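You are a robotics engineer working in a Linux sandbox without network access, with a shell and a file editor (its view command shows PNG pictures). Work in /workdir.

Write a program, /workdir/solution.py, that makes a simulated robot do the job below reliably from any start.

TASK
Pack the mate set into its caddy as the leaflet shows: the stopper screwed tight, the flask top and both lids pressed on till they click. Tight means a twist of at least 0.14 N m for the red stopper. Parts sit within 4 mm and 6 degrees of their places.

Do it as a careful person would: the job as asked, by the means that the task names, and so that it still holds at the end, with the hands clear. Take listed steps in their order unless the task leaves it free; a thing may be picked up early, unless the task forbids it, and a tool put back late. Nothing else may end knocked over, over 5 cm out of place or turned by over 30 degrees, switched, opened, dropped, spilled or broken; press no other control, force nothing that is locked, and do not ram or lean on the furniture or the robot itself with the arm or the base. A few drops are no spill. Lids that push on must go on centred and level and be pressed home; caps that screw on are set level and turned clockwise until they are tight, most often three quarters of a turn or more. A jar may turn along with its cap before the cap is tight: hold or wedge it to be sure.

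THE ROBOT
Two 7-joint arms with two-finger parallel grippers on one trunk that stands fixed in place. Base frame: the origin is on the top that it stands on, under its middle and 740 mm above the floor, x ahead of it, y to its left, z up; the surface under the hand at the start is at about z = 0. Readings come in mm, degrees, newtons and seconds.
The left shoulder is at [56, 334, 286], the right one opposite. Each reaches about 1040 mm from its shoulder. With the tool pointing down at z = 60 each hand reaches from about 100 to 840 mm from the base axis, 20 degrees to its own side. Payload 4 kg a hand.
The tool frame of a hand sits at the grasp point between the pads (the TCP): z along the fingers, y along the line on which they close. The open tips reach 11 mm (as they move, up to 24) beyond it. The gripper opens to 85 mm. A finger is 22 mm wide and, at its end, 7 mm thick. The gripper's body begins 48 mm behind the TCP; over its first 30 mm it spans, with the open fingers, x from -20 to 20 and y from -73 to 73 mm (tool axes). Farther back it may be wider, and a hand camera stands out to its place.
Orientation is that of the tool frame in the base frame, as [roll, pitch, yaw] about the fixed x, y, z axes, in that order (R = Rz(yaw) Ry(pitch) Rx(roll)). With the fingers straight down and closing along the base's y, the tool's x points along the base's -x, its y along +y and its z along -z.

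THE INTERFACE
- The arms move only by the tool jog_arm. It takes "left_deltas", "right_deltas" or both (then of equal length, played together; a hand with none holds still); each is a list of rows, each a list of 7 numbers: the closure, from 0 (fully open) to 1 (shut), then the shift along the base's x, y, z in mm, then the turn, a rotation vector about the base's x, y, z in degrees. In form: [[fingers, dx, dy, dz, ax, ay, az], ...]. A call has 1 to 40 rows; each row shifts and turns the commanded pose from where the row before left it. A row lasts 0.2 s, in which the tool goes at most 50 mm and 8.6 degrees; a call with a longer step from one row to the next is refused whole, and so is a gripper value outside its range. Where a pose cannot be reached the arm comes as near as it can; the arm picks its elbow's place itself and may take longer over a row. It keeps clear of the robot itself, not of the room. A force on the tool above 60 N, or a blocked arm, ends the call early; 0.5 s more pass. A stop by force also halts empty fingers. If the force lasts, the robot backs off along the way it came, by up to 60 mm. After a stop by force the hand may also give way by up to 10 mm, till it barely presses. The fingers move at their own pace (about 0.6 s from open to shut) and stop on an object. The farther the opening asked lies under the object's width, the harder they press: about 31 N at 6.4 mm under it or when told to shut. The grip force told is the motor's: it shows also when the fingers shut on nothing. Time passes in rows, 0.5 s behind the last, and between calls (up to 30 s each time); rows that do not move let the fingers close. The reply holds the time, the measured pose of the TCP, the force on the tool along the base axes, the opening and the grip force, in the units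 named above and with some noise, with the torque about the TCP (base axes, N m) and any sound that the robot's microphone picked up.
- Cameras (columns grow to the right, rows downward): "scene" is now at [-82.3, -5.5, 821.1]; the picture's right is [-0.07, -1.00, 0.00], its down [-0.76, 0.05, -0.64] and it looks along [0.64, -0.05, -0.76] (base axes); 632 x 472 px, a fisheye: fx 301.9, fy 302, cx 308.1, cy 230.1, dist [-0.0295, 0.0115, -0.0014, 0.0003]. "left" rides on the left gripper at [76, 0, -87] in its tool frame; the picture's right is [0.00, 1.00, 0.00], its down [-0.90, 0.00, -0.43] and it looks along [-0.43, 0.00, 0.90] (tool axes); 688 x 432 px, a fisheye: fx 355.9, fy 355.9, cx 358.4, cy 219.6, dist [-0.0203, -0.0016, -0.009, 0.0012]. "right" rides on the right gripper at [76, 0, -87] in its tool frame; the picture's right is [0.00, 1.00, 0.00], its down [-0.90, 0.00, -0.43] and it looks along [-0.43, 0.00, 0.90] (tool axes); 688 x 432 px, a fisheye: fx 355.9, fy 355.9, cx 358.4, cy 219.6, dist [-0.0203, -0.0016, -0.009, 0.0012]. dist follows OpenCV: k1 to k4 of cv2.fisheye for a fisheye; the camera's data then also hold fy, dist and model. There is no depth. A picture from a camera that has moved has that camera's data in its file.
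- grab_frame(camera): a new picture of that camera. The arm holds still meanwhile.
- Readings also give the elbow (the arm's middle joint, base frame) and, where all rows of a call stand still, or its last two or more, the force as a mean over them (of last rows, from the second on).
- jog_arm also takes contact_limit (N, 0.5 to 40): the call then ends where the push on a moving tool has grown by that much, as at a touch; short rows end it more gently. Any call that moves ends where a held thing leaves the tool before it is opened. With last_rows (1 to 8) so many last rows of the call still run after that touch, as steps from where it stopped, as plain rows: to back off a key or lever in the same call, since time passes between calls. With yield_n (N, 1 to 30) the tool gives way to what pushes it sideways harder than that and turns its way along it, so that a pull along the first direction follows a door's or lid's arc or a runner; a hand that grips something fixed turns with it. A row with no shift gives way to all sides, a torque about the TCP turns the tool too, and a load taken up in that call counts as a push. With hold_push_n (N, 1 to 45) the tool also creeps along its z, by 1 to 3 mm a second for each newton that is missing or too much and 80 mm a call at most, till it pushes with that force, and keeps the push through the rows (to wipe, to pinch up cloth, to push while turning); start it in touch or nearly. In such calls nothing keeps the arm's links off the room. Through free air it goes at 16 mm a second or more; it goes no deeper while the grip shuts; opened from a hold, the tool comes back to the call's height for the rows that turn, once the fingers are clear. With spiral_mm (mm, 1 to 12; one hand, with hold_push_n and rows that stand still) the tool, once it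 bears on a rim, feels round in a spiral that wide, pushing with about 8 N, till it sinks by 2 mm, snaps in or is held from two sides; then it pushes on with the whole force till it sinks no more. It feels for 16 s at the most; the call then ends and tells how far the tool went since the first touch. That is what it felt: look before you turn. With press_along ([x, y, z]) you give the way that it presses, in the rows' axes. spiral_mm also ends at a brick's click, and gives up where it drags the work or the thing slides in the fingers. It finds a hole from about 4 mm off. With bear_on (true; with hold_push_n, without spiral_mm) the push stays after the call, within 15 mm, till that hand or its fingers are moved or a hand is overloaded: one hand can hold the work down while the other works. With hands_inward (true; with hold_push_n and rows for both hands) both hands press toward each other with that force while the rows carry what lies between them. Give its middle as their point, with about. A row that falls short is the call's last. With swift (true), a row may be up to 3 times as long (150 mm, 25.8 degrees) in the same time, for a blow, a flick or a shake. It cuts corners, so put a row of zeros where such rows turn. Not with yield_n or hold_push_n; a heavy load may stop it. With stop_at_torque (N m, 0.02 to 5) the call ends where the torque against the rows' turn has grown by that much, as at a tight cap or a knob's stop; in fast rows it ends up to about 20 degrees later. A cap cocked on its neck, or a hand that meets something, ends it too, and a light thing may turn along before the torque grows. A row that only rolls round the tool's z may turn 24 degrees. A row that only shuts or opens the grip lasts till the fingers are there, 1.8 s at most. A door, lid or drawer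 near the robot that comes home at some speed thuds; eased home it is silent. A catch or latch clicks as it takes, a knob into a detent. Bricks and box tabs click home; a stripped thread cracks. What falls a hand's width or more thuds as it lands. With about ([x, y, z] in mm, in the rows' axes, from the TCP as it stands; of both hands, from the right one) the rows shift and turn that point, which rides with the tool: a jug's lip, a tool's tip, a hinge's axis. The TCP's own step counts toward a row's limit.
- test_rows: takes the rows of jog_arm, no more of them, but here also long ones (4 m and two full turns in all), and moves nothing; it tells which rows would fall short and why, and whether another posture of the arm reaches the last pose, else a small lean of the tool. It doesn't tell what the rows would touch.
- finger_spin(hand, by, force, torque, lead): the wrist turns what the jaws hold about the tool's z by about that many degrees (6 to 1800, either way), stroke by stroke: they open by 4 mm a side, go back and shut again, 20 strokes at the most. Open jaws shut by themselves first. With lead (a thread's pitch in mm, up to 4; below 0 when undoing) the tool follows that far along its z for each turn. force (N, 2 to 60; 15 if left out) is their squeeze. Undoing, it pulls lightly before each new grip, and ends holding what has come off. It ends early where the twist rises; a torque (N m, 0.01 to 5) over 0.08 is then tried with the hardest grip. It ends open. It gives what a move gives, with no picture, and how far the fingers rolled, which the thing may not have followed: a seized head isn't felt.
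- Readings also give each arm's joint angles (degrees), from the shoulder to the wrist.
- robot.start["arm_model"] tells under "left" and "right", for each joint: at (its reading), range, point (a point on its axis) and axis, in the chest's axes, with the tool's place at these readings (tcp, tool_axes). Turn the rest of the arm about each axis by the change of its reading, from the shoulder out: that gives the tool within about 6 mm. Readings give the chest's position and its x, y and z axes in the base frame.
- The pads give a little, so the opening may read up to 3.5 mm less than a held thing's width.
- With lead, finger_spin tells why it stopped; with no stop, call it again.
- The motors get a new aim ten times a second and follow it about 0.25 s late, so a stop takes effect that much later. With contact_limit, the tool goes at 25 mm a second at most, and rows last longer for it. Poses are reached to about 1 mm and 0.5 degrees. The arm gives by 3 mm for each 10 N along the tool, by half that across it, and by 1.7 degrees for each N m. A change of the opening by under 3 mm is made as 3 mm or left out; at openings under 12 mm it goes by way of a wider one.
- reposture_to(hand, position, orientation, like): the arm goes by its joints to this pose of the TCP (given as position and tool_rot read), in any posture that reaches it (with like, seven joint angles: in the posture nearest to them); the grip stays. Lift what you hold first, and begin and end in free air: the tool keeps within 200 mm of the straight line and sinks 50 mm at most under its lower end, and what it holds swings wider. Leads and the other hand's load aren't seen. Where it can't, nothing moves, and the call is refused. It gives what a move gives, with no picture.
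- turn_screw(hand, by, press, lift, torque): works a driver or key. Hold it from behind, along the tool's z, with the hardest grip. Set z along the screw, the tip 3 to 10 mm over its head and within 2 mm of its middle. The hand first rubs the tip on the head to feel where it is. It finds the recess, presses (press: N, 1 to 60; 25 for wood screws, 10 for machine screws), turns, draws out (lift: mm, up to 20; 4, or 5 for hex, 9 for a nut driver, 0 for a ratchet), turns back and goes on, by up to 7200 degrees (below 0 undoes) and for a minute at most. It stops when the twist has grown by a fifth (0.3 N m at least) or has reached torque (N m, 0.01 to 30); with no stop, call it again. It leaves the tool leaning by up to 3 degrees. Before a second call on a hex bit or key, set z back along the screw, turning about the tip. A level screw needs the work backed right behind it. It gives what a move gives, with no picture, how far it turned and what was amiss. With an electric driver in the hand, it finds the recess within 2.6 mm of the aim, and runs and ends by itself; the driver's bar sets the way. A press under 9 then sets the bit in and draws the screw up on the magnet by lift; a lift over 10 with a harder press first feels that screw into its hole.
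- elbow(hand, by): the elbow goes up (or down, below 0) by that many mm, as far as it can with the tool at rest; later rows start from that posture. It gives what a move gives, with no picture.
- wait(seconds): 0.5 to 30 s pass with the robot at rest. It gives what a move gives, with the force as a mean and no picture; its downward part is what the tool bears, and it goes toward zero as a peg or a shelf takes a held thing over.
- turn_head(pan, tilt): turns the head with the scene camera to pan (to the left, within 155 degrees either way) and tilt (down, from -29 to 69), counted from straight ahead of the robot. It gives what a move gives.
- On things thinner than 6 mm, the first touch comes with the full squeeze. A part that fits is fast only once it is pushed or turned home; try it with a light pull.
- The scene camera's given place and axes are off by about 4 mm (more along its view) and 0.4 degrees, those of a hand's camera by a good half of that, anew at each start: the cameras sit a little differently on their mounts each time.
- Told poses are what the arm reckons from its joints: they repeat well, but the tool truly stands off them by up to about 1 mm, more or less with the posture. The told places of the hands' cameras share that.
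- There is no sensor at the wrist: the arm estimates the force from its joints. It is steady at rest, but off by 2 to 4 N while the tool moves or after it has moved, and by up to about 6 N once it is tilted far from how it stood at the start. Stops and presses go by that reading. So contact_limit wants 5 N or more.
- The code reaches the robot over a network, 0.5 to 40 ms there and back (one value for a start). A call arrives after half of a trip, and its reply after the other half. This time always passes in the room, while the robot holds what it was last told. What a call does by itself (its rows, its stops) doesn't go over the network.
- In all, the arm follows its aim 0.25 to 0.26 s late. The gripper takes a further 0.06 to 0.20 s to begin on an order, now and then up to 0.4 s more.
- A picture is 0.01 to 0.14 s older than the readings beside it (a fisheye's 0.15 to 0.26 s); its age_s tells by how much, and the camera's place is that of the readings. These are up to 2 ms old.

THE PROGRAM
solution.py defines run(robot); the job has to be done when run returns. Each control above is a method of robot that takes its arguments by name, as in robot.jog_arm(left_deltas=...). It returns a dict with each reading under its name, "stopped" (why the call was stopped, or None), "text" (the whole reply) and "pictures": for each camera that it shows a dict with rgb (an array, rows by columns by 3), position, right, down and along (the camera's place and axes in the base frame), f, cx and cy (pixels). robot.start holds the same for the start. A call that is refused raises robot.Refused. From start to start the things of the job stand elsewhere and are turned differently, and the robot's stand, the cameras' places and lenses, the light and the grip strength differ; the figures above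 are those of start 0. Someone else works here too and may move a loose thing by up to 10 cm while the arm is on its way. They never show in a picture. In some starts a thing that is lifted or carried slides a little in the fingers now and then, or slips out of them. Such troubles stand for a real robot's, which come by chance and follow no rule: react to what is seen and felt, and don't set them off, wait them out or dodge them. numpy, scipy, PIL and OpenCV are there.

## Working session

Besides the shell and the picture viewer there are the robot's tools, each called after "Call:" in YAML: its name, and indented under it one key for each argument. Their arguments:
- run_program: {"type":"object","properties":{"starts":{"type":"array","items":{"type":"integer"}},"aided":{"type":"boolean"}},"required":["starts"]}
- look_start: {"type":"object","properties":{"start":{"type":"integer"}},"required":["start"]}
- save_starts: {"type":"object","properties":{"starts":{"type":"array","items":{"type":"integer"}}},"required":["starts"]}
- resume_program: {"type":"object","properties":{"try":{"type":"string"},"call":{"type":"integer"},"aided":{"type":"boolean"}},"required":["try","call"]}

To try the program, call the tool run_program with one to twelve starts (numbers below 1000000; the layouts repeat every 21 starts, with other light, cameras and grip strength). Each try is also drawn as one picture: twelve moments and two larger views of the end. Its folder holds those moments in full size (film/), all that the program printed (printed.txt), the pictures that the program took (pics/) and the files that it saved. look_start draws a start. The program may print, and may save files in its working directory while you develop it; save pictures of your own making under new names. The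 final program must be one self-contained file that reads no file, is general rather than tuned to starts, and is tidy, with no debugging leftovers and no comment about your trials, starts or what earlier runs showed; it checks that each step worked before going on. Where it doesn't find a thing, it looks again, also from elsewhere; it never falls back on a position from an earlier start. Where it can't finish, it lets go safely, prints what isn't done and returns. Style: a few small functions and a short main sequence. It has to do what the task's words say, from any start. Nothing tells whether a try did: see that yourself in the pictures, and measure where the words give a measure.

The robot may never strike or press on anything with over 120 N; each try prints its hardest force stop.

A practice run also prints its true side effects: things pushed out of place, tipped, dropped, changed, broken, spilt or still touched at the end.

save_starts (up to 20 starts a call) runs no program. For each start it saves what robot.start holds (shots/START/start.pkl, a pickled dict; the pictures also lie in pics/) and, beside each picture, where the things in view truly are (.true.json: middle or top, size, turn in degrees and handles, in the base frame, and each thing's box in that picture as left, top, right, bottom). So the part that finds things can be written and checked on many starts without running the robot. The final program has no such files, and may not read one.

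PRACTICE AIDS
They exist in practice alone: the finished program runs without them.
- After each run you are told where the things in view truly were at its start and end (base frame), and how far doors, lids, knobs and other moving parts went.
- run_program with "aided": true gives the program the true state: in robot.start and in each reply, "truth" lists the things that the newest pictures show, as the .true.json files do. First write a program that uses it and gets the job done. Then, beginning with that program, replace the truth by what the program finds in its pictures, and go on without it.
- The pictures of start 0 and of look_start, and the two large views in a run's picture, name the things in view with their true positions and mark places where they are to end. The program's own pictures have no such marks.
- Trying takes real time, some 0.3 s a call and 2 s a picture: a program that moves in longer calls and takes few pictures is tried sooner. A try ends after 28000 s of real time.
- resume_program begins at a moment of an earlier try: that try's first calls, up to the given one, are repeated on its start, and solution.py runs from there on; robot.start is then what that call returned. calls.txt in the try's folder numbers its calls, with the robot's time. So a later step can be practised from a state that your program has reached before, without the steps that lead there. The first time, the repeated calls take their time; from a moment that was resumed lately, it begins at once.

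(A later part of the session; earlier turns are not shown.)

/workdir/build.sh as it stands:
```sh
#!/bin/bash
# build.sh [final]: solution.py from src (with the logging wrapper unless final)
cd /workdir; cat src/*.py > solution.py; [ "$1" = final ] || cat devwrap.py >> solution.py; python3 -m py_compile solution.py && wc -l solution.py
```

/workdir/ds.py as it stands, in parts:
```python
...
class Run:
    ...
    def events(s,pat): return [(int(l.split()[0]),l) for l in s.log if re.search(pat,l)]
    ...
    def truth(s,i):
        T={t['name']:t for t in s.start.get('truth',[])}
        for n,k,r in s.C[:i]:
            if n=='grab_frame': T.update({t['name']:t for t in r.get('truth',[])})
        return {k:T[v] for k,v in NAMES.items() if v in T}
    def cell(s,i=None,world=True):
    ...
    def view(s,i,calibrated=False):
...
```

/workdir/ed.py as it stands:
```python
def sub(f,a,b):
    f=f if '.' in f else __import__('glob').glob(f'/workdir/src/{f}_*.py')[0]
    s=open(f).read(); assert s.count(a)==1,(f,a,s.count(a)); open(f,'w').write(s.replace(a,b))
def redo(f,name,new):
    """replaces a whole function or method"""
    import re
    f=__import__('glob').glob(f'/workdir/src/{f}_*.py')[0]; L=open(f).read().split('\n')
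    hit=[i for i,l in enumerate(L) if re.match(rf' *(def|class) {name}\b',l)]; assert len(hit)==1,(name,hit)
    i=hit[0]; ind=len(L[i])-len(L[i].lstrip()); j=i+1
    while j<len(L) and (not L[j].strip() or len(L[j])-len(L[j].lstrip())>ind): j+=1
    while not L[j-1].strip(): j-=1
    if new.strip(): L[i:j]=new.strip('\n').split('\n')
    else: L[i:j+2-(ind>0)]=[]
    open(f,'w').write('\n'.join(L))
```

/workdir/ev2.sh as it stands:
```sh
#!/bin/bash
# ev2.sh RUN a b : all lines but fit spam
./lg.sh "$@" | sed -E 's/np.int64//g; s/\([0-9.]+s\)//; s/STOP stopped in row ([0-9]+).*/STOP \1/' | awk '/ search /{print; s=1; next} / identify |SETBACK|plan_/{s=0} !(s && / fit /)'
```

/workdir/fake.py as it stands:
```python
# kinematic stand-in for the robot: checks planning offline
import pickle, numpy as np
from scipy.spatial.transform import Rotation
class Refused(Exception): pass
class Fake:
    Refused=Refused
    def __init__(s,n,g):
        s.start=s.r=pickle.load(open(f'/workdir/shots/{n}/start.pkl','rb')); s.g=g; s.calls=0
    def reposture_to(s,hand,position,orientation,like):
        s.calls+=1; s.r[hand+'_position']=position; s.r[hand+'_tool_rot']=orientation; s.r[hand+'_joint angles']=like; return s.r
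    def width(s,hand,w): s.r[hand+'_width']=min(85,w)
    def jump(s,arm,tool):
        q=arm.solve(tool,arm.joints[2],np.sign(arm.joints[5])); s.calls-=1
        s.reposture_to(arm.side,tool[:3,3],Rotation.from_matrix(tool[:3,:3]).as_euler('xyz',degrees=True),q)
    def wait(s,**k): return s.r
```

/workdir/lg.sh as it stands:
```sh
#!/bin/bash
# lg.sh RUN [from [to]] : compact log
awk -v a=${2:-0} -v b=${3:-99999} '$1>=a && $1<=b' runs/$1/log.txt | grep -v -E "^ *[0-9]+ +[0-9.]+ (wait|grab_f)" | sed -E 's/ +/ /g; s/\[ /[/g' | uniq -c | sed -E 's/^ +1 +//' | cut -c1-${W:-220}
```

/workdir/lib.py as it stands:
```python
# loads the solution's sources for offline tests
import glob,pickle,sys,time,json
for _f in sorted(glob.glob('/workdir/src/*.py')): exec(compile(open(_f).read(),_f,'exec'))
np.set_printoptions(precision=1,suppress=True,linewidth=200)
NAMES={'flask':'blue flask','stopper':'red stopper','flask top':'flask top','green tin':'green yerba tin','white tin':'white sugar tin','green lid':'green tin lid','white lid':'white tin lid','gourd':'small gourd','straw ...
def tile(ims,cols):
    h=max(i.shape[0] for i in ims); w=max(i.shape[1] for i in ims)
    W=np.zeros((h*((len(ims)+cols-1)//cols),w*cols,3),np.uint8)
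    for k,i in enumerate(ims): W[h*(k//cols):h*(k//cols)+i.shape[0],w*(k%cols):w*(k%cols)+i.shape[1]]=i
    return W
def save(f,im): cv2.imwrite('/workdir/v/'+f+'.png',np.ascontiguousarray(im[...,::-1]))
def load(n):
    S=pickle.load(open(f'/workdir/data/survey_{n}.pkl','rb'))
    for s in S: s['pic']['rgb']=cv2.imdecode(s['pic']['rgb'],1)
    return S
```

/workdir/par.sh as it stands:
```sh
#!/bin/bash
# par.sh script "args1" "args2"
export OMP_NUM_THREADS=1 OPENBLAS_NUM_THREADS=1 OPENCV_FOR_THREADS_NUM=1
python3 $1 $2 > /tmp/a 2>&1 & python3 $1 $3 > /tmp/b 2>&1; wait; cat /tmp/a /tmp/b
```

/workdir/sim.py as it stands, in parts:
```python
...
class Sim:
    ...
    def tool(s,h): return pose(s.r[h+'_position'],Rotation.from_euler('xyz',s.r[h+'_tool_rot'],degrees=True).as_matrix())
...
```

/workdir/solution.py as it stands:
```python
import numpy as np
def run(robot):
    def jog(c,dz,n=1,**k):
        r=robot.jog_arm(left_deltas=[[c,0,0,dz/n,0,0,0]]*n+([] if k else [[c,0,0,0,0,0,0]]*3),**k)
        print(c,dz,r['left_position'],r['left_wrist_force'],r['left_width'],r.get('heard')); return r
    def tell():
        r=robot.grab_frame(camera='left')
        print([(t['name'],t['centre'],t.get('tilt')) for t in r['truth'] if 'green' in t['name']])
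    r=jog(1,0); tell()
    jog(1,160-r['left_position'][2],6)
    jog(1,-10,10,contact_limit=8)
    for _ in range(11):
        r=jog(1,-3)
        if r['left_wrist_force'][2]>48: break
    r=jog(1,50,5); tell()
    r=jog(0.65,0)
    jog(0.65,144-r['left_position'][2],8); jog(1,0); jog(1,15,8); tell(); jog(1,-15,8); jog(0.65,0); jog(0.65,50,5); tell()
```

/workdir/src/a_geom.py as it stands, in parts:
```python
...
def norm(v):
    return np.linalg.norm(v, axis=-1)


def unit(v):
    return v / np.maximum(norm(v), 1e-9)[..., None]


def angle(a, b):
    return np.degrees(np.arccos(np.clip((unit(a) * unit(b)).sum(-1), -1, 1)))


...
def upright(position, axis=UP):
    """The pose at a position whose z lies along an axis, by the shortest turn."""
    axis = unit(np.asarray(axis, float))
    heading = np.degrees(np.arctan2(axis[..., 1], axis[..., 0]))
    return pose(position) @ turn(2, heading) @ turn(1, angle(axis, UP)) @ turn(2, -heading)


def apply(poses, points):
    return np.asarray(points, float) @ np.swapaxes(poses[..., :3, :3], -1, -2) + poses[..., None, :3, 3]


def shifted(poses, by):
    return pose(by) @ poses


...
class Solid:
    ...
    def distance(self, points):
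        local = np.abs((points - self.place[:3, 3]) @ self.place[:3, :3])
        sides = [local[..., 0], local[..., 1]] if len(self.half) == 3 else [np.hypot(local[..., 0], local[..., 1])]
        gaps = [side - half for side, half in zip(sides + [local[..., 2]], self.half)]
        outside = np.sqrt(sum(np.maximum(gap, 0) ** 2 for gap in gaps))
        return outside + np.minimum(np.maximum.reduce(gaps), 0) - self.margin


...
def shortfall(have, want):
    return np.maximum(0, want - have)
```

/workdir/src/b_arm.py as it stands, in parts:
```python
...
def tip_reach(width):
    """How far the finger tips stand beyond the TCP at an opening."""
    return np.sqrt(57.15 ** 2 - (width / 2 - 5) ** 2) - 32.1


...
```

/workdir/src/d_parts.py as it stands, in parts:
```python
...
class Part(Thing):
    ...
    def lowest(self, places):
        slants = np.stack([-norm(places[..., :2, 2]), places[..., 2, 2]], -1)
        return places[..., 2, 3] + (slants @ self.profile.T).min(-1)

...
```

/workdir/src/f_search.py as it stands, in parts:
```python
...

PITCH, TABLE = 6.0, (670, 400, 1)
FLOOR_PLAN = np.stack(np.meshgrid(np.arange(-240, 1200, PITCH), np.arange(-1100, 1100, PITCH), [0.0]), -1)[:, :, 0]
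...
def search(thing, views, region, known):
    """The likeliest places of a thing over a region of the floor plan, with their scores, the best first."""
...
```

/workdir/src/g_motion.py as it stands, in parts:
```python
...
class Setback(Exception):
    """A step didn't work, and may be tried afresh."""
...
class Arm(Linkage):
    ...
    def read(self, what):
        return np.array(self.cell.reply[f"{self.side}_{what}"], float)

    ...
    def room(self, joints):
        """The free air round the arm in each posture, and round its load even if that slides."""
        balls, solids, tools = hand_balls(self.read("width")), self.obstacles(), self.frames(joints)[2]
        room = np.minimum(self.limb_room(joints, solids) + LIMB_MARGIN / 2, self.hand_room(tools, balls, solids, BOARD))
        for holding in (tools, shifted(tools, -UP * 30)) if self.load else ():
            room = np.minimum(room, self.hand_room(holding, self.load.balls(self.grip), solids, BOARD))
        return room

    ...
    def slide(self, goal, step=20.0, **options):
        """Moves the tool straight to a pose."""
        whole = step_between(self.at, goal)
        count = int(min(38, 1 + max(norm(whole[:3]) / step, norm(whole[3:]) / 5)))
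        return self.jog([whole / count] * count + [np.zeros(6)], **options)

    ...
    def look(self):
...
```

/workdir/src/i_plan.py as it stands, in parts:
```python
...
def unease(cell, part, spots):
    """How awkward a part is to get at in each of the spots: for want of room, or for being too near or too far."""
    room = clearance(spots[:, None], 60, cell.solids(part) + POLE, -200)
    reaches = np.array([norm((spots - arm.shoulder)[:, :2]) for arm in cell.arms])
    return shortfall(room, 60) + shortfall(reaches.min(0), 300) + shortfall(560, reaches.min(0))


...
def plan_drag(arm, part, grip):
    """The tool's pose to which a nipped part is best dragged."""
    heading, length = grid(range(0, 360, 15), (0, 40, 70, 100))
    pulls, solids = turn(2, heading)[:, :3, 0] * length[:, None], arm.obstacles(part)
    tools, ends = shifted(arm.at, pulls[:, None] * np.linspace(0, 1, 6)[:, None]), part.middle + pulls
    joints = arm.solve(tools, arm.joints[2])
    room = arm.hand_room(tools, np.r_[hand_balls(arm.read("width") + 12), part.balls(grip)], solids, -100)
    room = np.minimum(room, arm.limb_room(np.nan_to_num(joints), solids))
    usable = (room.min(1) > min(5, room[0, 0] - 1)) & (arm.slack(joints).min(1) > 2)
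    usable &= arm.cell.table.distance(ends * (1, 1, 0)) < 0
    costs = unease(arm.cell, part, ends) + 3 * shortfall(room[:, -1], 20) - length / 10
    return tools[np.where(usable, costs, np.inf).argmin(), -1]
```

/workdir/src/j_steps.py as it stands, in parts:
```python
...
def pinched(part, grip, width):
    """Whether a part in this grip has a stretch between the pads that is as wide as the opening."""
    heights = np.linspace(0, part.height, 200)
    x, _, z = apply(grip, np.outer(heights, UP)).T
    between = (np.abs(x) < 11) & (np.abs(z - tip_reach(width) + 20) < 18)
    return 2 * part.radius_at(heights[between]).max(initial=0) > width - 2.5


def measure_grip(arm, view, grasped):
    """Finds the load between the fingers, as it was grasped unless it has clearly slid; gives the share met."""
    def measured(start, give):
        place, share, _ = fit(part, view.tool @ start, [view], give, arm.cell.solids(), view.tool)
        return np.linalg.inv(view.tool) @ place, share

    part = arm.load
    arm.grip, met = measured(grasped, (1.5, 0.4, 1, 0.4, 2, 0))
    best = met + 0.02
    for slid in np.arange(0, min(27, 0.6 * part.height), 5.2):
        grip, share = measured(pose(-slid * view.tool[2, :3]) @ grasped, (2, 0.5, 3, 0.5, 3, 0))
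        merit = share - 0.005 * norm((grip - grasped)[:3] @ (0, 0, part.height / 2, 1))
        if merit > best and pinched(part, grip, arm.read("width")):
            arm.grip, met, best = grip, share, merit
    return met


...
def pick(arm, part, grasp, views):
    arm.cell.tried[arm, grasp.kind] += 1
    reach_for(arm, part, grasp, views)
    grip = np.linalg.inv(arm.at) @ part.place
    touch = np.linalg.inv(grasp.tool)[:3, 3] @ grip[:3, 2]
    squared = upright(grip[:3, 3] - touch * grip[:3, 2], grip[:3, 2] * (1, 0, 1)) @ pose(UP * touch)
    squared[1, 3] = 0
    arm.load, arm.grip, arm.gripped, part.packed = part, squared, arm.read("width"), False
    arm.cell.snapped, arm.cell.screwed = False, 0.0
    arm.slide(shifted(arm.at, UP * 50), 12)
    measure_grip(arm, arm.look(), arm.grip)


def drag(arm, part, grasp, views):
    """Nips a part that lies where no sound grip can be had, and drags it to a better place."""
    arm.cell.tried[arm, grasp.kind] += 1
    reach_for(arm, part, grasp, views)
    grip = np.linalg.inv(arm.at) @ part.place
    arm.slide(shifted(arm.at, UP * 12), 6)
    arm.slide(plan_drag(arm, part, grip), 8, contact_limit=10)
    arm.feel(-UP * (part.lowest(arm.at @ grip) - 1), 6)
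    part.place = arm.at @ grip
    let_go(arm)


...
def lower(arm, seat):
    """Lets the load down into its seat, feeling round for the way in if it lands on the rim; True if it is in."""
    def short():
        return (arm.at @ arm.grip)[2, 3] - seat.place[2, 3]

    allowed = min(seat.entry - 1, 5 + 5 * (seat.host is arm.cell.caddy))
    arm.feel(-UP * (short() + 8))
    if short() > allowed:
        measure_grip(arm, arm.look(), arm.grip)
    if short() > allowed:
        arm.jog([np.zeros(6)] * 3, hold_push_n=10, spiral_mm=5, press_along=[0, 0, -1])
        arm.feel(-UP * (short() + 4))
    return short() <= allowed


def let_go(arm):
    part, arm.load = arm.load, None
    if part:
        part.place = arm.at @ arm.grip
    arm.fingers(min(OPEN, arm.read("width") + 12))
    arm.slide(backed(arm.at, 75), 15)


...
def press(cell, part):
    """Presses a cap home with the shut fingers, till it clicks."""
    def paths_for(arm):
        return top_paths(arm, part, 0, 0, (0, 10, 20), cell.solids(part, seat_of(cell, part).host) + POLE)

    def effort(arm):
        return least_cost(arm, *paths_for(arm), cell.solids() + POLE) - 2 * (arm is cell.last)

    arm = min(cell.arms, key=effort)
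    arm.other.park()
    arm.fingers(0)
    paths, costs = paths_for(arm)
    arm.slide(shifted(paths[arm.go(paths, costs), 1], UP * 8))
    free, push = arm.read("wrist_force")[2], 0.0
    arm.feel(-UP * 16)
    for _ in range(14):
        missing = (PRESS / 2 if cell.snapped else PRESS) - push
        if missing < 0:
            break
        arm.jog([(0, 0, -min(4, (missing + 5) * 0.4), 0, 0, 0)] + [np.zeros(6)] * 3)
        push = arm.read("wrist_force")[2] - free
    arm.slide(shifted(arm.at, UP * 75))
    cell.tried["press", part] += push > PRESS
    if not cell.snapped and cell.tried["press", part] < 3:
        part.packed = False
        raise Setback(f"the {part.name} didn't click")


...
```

```bash
cd /workdir; export OMP_NUM_THREADS=1 OPENBLAS_NUM_THREADS=1; cat > /tmp/e.py <<'E'
exec(open('/workdir/ed.py').read())
sub('j','(np.abs(z - tip_reach(width) + 20) < 18)','(np.abs(z - tip_reach(width) + 18) < 20)')
sub('j','np.arange(0, min(27, 0.6 * part.height), 5.2)','np.arange(0, min(55, 0.6 * part.height), 5.2)')
E
python /tmp/e.py; cat > t_mg.py <<'E'
exec(open('bench.py').read())
for name in sys.argv[1:]:
    R=Run(name); n=0
    for i,l in R.events(r' measure_grip '):
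        m=re.search(r'measure_grip (.*) share ([\d.]+) grip (\[.*?\]) was (\[.*?\]) tilted ([\d.]+) (\[.*?\]) T(\d+) err(\[.*?\]) t(\d+)',l)
        part=m[1]; err=np.array(m[8][1:-1].split(),float); mid=np.array(m[6][1:-1].split(),float); g,w=(np.array(m[k][1:-1].split(),float) for k in (3,4))
        if int(m[7])>10: continue
        v=R.view(i); c=R.cell(i); arm=c.arms[v.side=='right']; p=arm.load=c.parts[part]; T=R.truth(i)[part]
        axis=unit(mid-apply(v.tool,[g])[0]); grip=np.linalg.inv(v.tool)@upright(apply(v.tool,[w])[0],axis)
        t0=time.process_time(); s=measure_grip(arm,v,grip); new=v.tool@arm.grip; e=apply(new,[UP*p.height/2])[0]-T['centre']; n+=1
        if norm(e-err)>3 or norm(e)>4.5 or s<0.55: print(name,i,part,'old',m[2],err,'new',round(s,2),e.round(1),f"T{angle(new[:3,2],UP):.0f} t{T['tilt']} {time.process_time()-t0:.1f}s",flush=True)
    print(name,n)
E
timeout 570 ./par.sh t_mg.py "031_start90 030_start65 026_start34 026_start19 031_start80 031_start78" "026_start40 031_start76 031_start79 031_start82 031_start84 030_start63"
```

```text
031_start90 349 green tin old 0.42 [ 0.5  0.8 47.4] new 0.87 [0.2 0.9 0.8] T0 t0 0.8s
031_start90 356 green tin old 0.40 [-0.6 -0.3 47.9] new 0.79 [-1.  -0.1  1. ] T1 t1 0.8s
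031_start90 12
030_start65 363 green tin old 0.50 [ 0.3 -1.1 -6. ] new 0.51 [ 0.3 -1.  -6. ] T4 t0 0.9s
030_start65 368 green tin old 0.47 [ 1.3 -1.1 -5. ] new 0.47 [ 1.3 -0.9 -5.1] T0 t4 0.8s
030_start65 371 green tin old 0.60 [  1.7  -1.6 -16.9] new 0.61 [  1.6  -1.4 -17.2] T3 t4 0.8s
030_start65 35
026_start34 426 straw old 0.75 [ -3.  -3. -25.] new 0.65 [ 1.4  0.7 -0.4] T2 t0 0.7s
026_start34 429 straw old 0.76 [ -6.   -5.1 -25.5] new 0.6 [3.4 2.7 0.5] T3 t1 0.8s
026_start34 28
026_start19 21
031_start80 477 straw old 0.55 [-0.8  0.2  0.8] new 0.55 [-0.8  0.1  0.9] T0 t1 0.9s
031_start80 33
031_start78 30
026_start40 191 stopper old 0.79 [  2.1  -6.4 -10.3] new 0.75 [  2.1  -6.4 -10.2] T2 t2 0.2s
026_start40 26
031_start76 31
031_start79 35
031_start82 29
031_start84 28
030_start63 28
```

```bash
cd /workdir; ./ev2.sh 030_start65 345 380 | grep -v hop | cut -c1-170; python ds.py 030_start65 352 371 0.7
```

```text
353 817.2 search green tin v2 [0.4, 0.34, 0.32, 0.32] [290. 187. 53.4] T9 err[3. 4. -4.6] t0 
353 817.2 identify green tin [287.2 183.6 51.5] T3 err[0.2 0.6 -6.5] t0 share 0.75 like 0.36 
353 817.2 plan_move green tin left (12, 180) h72 cost 0.8 
354 821.8 jog_ar move>pick>reach_for>fingers l p[287.7 144. 173.5] F[-1.1 0.4 2.8] w69.9
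357 823.9 fit green tin v3 share 0.69 [287. 183.5 51.6] T3 err[0. 0.5 -6.4] t0 
358 825.3 jog_ar move>pick>reach_for>slide l p[291.2 167.2 121.9] F[-1.4 0.1 3.6] w69.9
359 827.9 jog_ar move>pick>reach_for>slide l p[288.5 178.4 74. ] F[-1.7 0.8 1.3] w69.9
360 829.4 jog_ar move>pick>reach_for>fingers l p[288.6 178.1 74. ] F[-1.6 0.7 1.3] w51.9
361 831.1 jog_ar pack>move>pick>slide l p[288.4 178.1 123.7] F[-2. 0.9 0.3] w51.9
363 832.1 measure_grip green tin share 0.50 grip [11.5 0.2 70.8] was [10.8 0. 72. ] tilted 1.0 [287.3 181.9 102. ] T4 err[0.3 -1.1 -6. ] t0 
366 839.6 jog_ar put>insert>line_up>slide l p[501.8 268.9 152.1] F[-1.9 -0.1 -0.4] w51.9
368 840.6 measure_grip green tin share 0.47 grip [11.9 0.4 70.6] was [11.5 0.2 70.8] tilted 0.1 [500.3 269.9 131. ] T0 err[1.3 -1.1 -5. ] t4 
368 840.6 fit caddy v1 share 0.99 [519.8 238.3 23.1] T0 err[-0.2 -0.7 0.1] t0 
369 842.3 jog_ar put>insert>line_up>slide l p[501.2 269.1 125.4] F[-2.3 1.5 0.9] w51.9
371 843.3 measure_grip green tin share 0.60 grip [17.2 0.5 81.8] was [11.5 0.2 70.8] tilted 2.3 [500.7 269.4 92.1] T2 err[1.7 -1.6 -16.9] t4 
371 843.3 fit caddy v2 share 1.00 [520.2 238.1 23.1] T0 err[0.2 -0.9 0.1] t0 
372 844.9 jog_ar put>insert>line_up>slide l p[501.7 269.8 132.1] F[-2.4 0.5 -0.1] w51.9
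373 847.8 jog_ar put>insert>lower>feel l p[501.9 269.8 88. ] F[-2.7 -0.8 1.4] w51.9
374 849.1 jog_ar put>insert>let_go>fingers l p[501.9 269.8 88. ] F[-2.9 -0.7 2.4] w63.6
375 851.0 jog_ar put>insert>let_go>slide l p[515.3 258.6 161.3] F[-0.5 0.6 1.2] w63.6
377 852.0 fit caddy v1 share 0.98 [520.2 238.1 23.1] T0 err[0.2 -0.9 0.1] t0 
377 852.0 seen_at_seat green tin True True [501.3 270.2 63.2] T2 err[2.3 -1.8 1.2] t0 like 0.45 off [2.7 0.3 1.2] 
377 852.0 plan_move green lid left (25, 180) h43 cost 3.7 
378 856.1 jog_ar move>inspect>look_round>fingers l p[515.4 258.6 161.4] F[-0.8 0.8 1.2] w85.2
```

View /workdir/v/a.png

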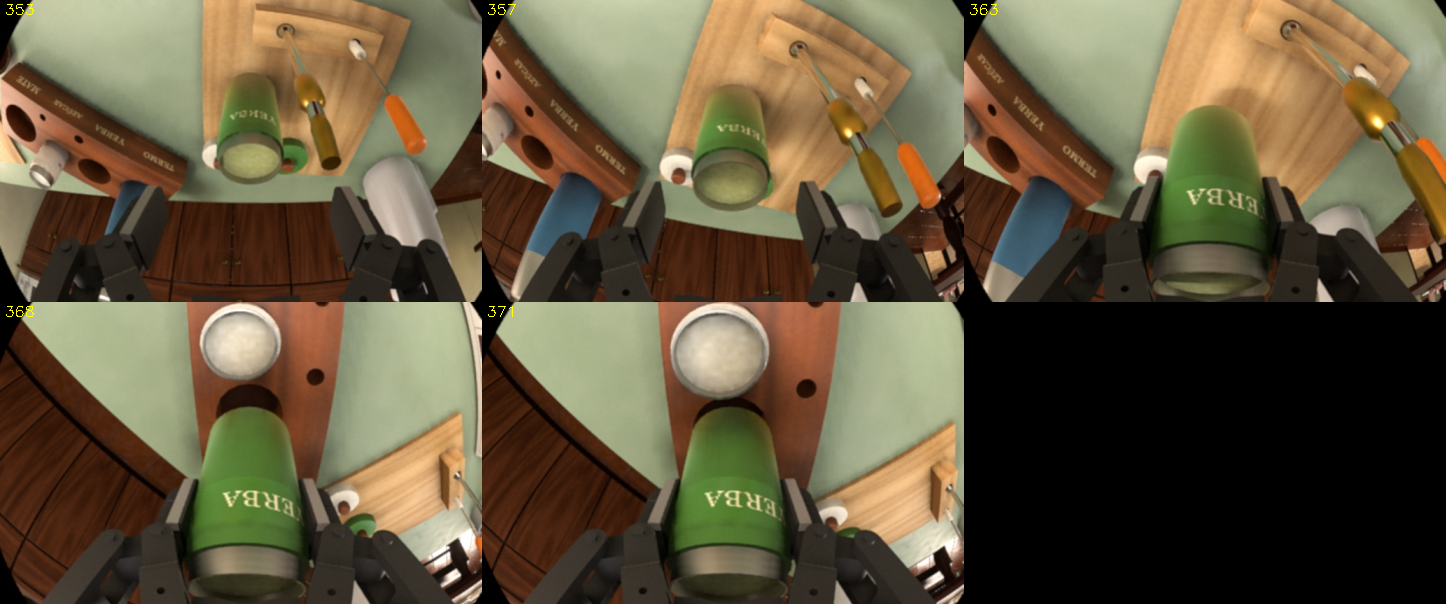

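```bash
cd /workdir; export OMP_NUM_THREADS=1 OPENBLAS_NUM_THREADS=1; cat > /tmp/e.py <<'E'
exec(open('/workdir/ed.py').read())
sub('j','np.arange(0, min(55, 0.6 * part.height), 5.2)','np.arange(-5.2, min(55, 0.6 * part.height), 5.2)')
sub('j','arm.feel(-UP * (short() + 8))','arm.feel(-UP * (short() + 18))')
sub('j','''    measure_grip(arm, arm.look(), arm.grip)


def drag''','''    if measure_grip(arm, arm.look(), squared) < PRESENT or norm((arm.grip - squared)[:3, 3]) > 15:
        arm.feel(-UP * 55, 6)
        let_go(arm)
        raise Setback(f"the {part.name} has slid in the fingers")


def drag''')
sub('j','''    arm.feel(-UP * (part.lowest(arm.at @ grip) - 1), 6)''','''    arm.feel(-UP * (part.lowest(arm.at @ grip) + 4), 6)''')
sub('j','''    arm.slide(shifted(paths[arm.go(paths, costs), 1], UP * 8))
    free, push = arm.read("wrist_force")[2], 0.0
    arm.feel(-UP * 16)''','''    arm.slide(shifted(paths[arm.go(paths, costs), 1], UP * 8))
    free, push = arm.read("wrist_force")[2], 0.0
    arm.feel(-UP * 18, step=1)''')
redo('g','feel','''
    def feel(self, shift, force=8, step=4):
        """Moves the tool slowly until it touches; True if it did."""
        count = min(40, 1 + int(norm(shift) / step))
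        return bool(self.jog([np.r_[shift / count, 0, 0, 0]] * count, contact_limit=force)["stopped"])
''')
sub('f','(670, 400, 1)','(670, 400, 400)')
sub('i','''    usable &= arm.cell.table.distance(ends * (1, 1, 0)) < 0
    costs = unease(arm.cell, part, ends) + 3 * shortfall(room[:, -1], 20) - length / 10''','''    brink = shortfall(-arm.cell.table.distance(ends), 150)
    costs = unease(arm.cell, part, ends) + 3 * shortfall(room[:, -1], 20) + 2 * brink - length / 10''')
E
python /tmp/e.py; grep -n "table.distance" src/*.py | cut -c1-170; timeout 570 ./par.sh t_mg.py "031_start90 030_start65 026_start34 026_start19 031_start80 031_start78 030_start64 030_start66 030_start67 030_start68" "026_start40 031_start76 031_start79 031_start82 031_start84 030_start63 030_start70 030_start71 030_start72 030_start73"
```

```text
src/h_cell.py:48:        return (self.table.distance(FLOOR_PLAN) < 0) & reached & (norm((FLOOR_PLAN - around)[..., :2]) < reach)
src/h_cell.py:181:    cell.cloth = find_cloth(cell.table.distance(FLOOR_PLAN) < 0, views)
src/i_plan.py:173:    brink = shortfall(-arm.cell.table.distance(ends), 150)
031_start90 349 green tin old 0.42 [ 0.5  0.8 47.4] new 0.87 [0.2 0.9 0.8] T0 t0 0.9s
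031_start90 356 green tin old 0.40 [-0.6 -0.3 47.9] new 0.79 [-1.  -0.1  1. ] T1 t1 0.9s
031_start90 12
030_start65 363 green tin old 0.50 [ 0.3 -1.1 -6. ] new 0.51 [ 0.3 -1.  -6. ] T4 t0 0.9s
030_start65 368 green tin old 0.47 [ 1.3 -1.1 -5. ] new 0.54 [ 1.4 -1.  -0.3] T2 t4 0.9s
030_start65 371 green tin old 0.60 [  1.7  -1.6 -16.9] new 0.8 [ 0.1 -0.1  1.7] T4 t4 0.8s
030_start65 35
026_start34 426 straw old 0.75 [ -3.  -3. -25.] new 0.65 [ 1.4  0.7 -0.4] T2 t0 0.9s
026_start34 429 straw old 0.76 [ -6.   -5.1 -25.5] new 0.6 [3.4 2.7 0.5] T3 t1 0.8s
026_start34 28
026_start19 21
031_start80 477 straw old 0.55 [-0.8  0.2  0.8] new 0.55 [-0.8  0.1  0.9] T0 t1 0.9s
031_start80 33
031_start78 30
030_start64 33
030_start66 29
030_start67 29
030_start68 30
026_start40 191 stopper old 0.79 [  2.1  -6.4 -10.3] new 0.75 [  2.1  -6.4 -10.2] T2 t2 0.3s
026_start40 26
031_start76 31
031_start79 35
031_start82 29
031_start84 28
030_start63 28
030_start70 29
030_start71 29
030_start72 32
030_start73 37
```

```bash
cd /workdir; ./build.sh; cp -r src old/src_033
timeout 500 ./par.sh sim.py "6" "10" | tail -12; df -h /workdir | tail -1
```

```text
1887 solution.py
== 6
The mate set is packed.
clock 1001 real 102 cpu 97 calls 568 pics 99 MB 143
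== 10
The mate set is packed.
clock 957 real 101 cpu 96 calls 526 pics 92 MB 134
/dev/vda        252G  8.0G   74G  10% /
```

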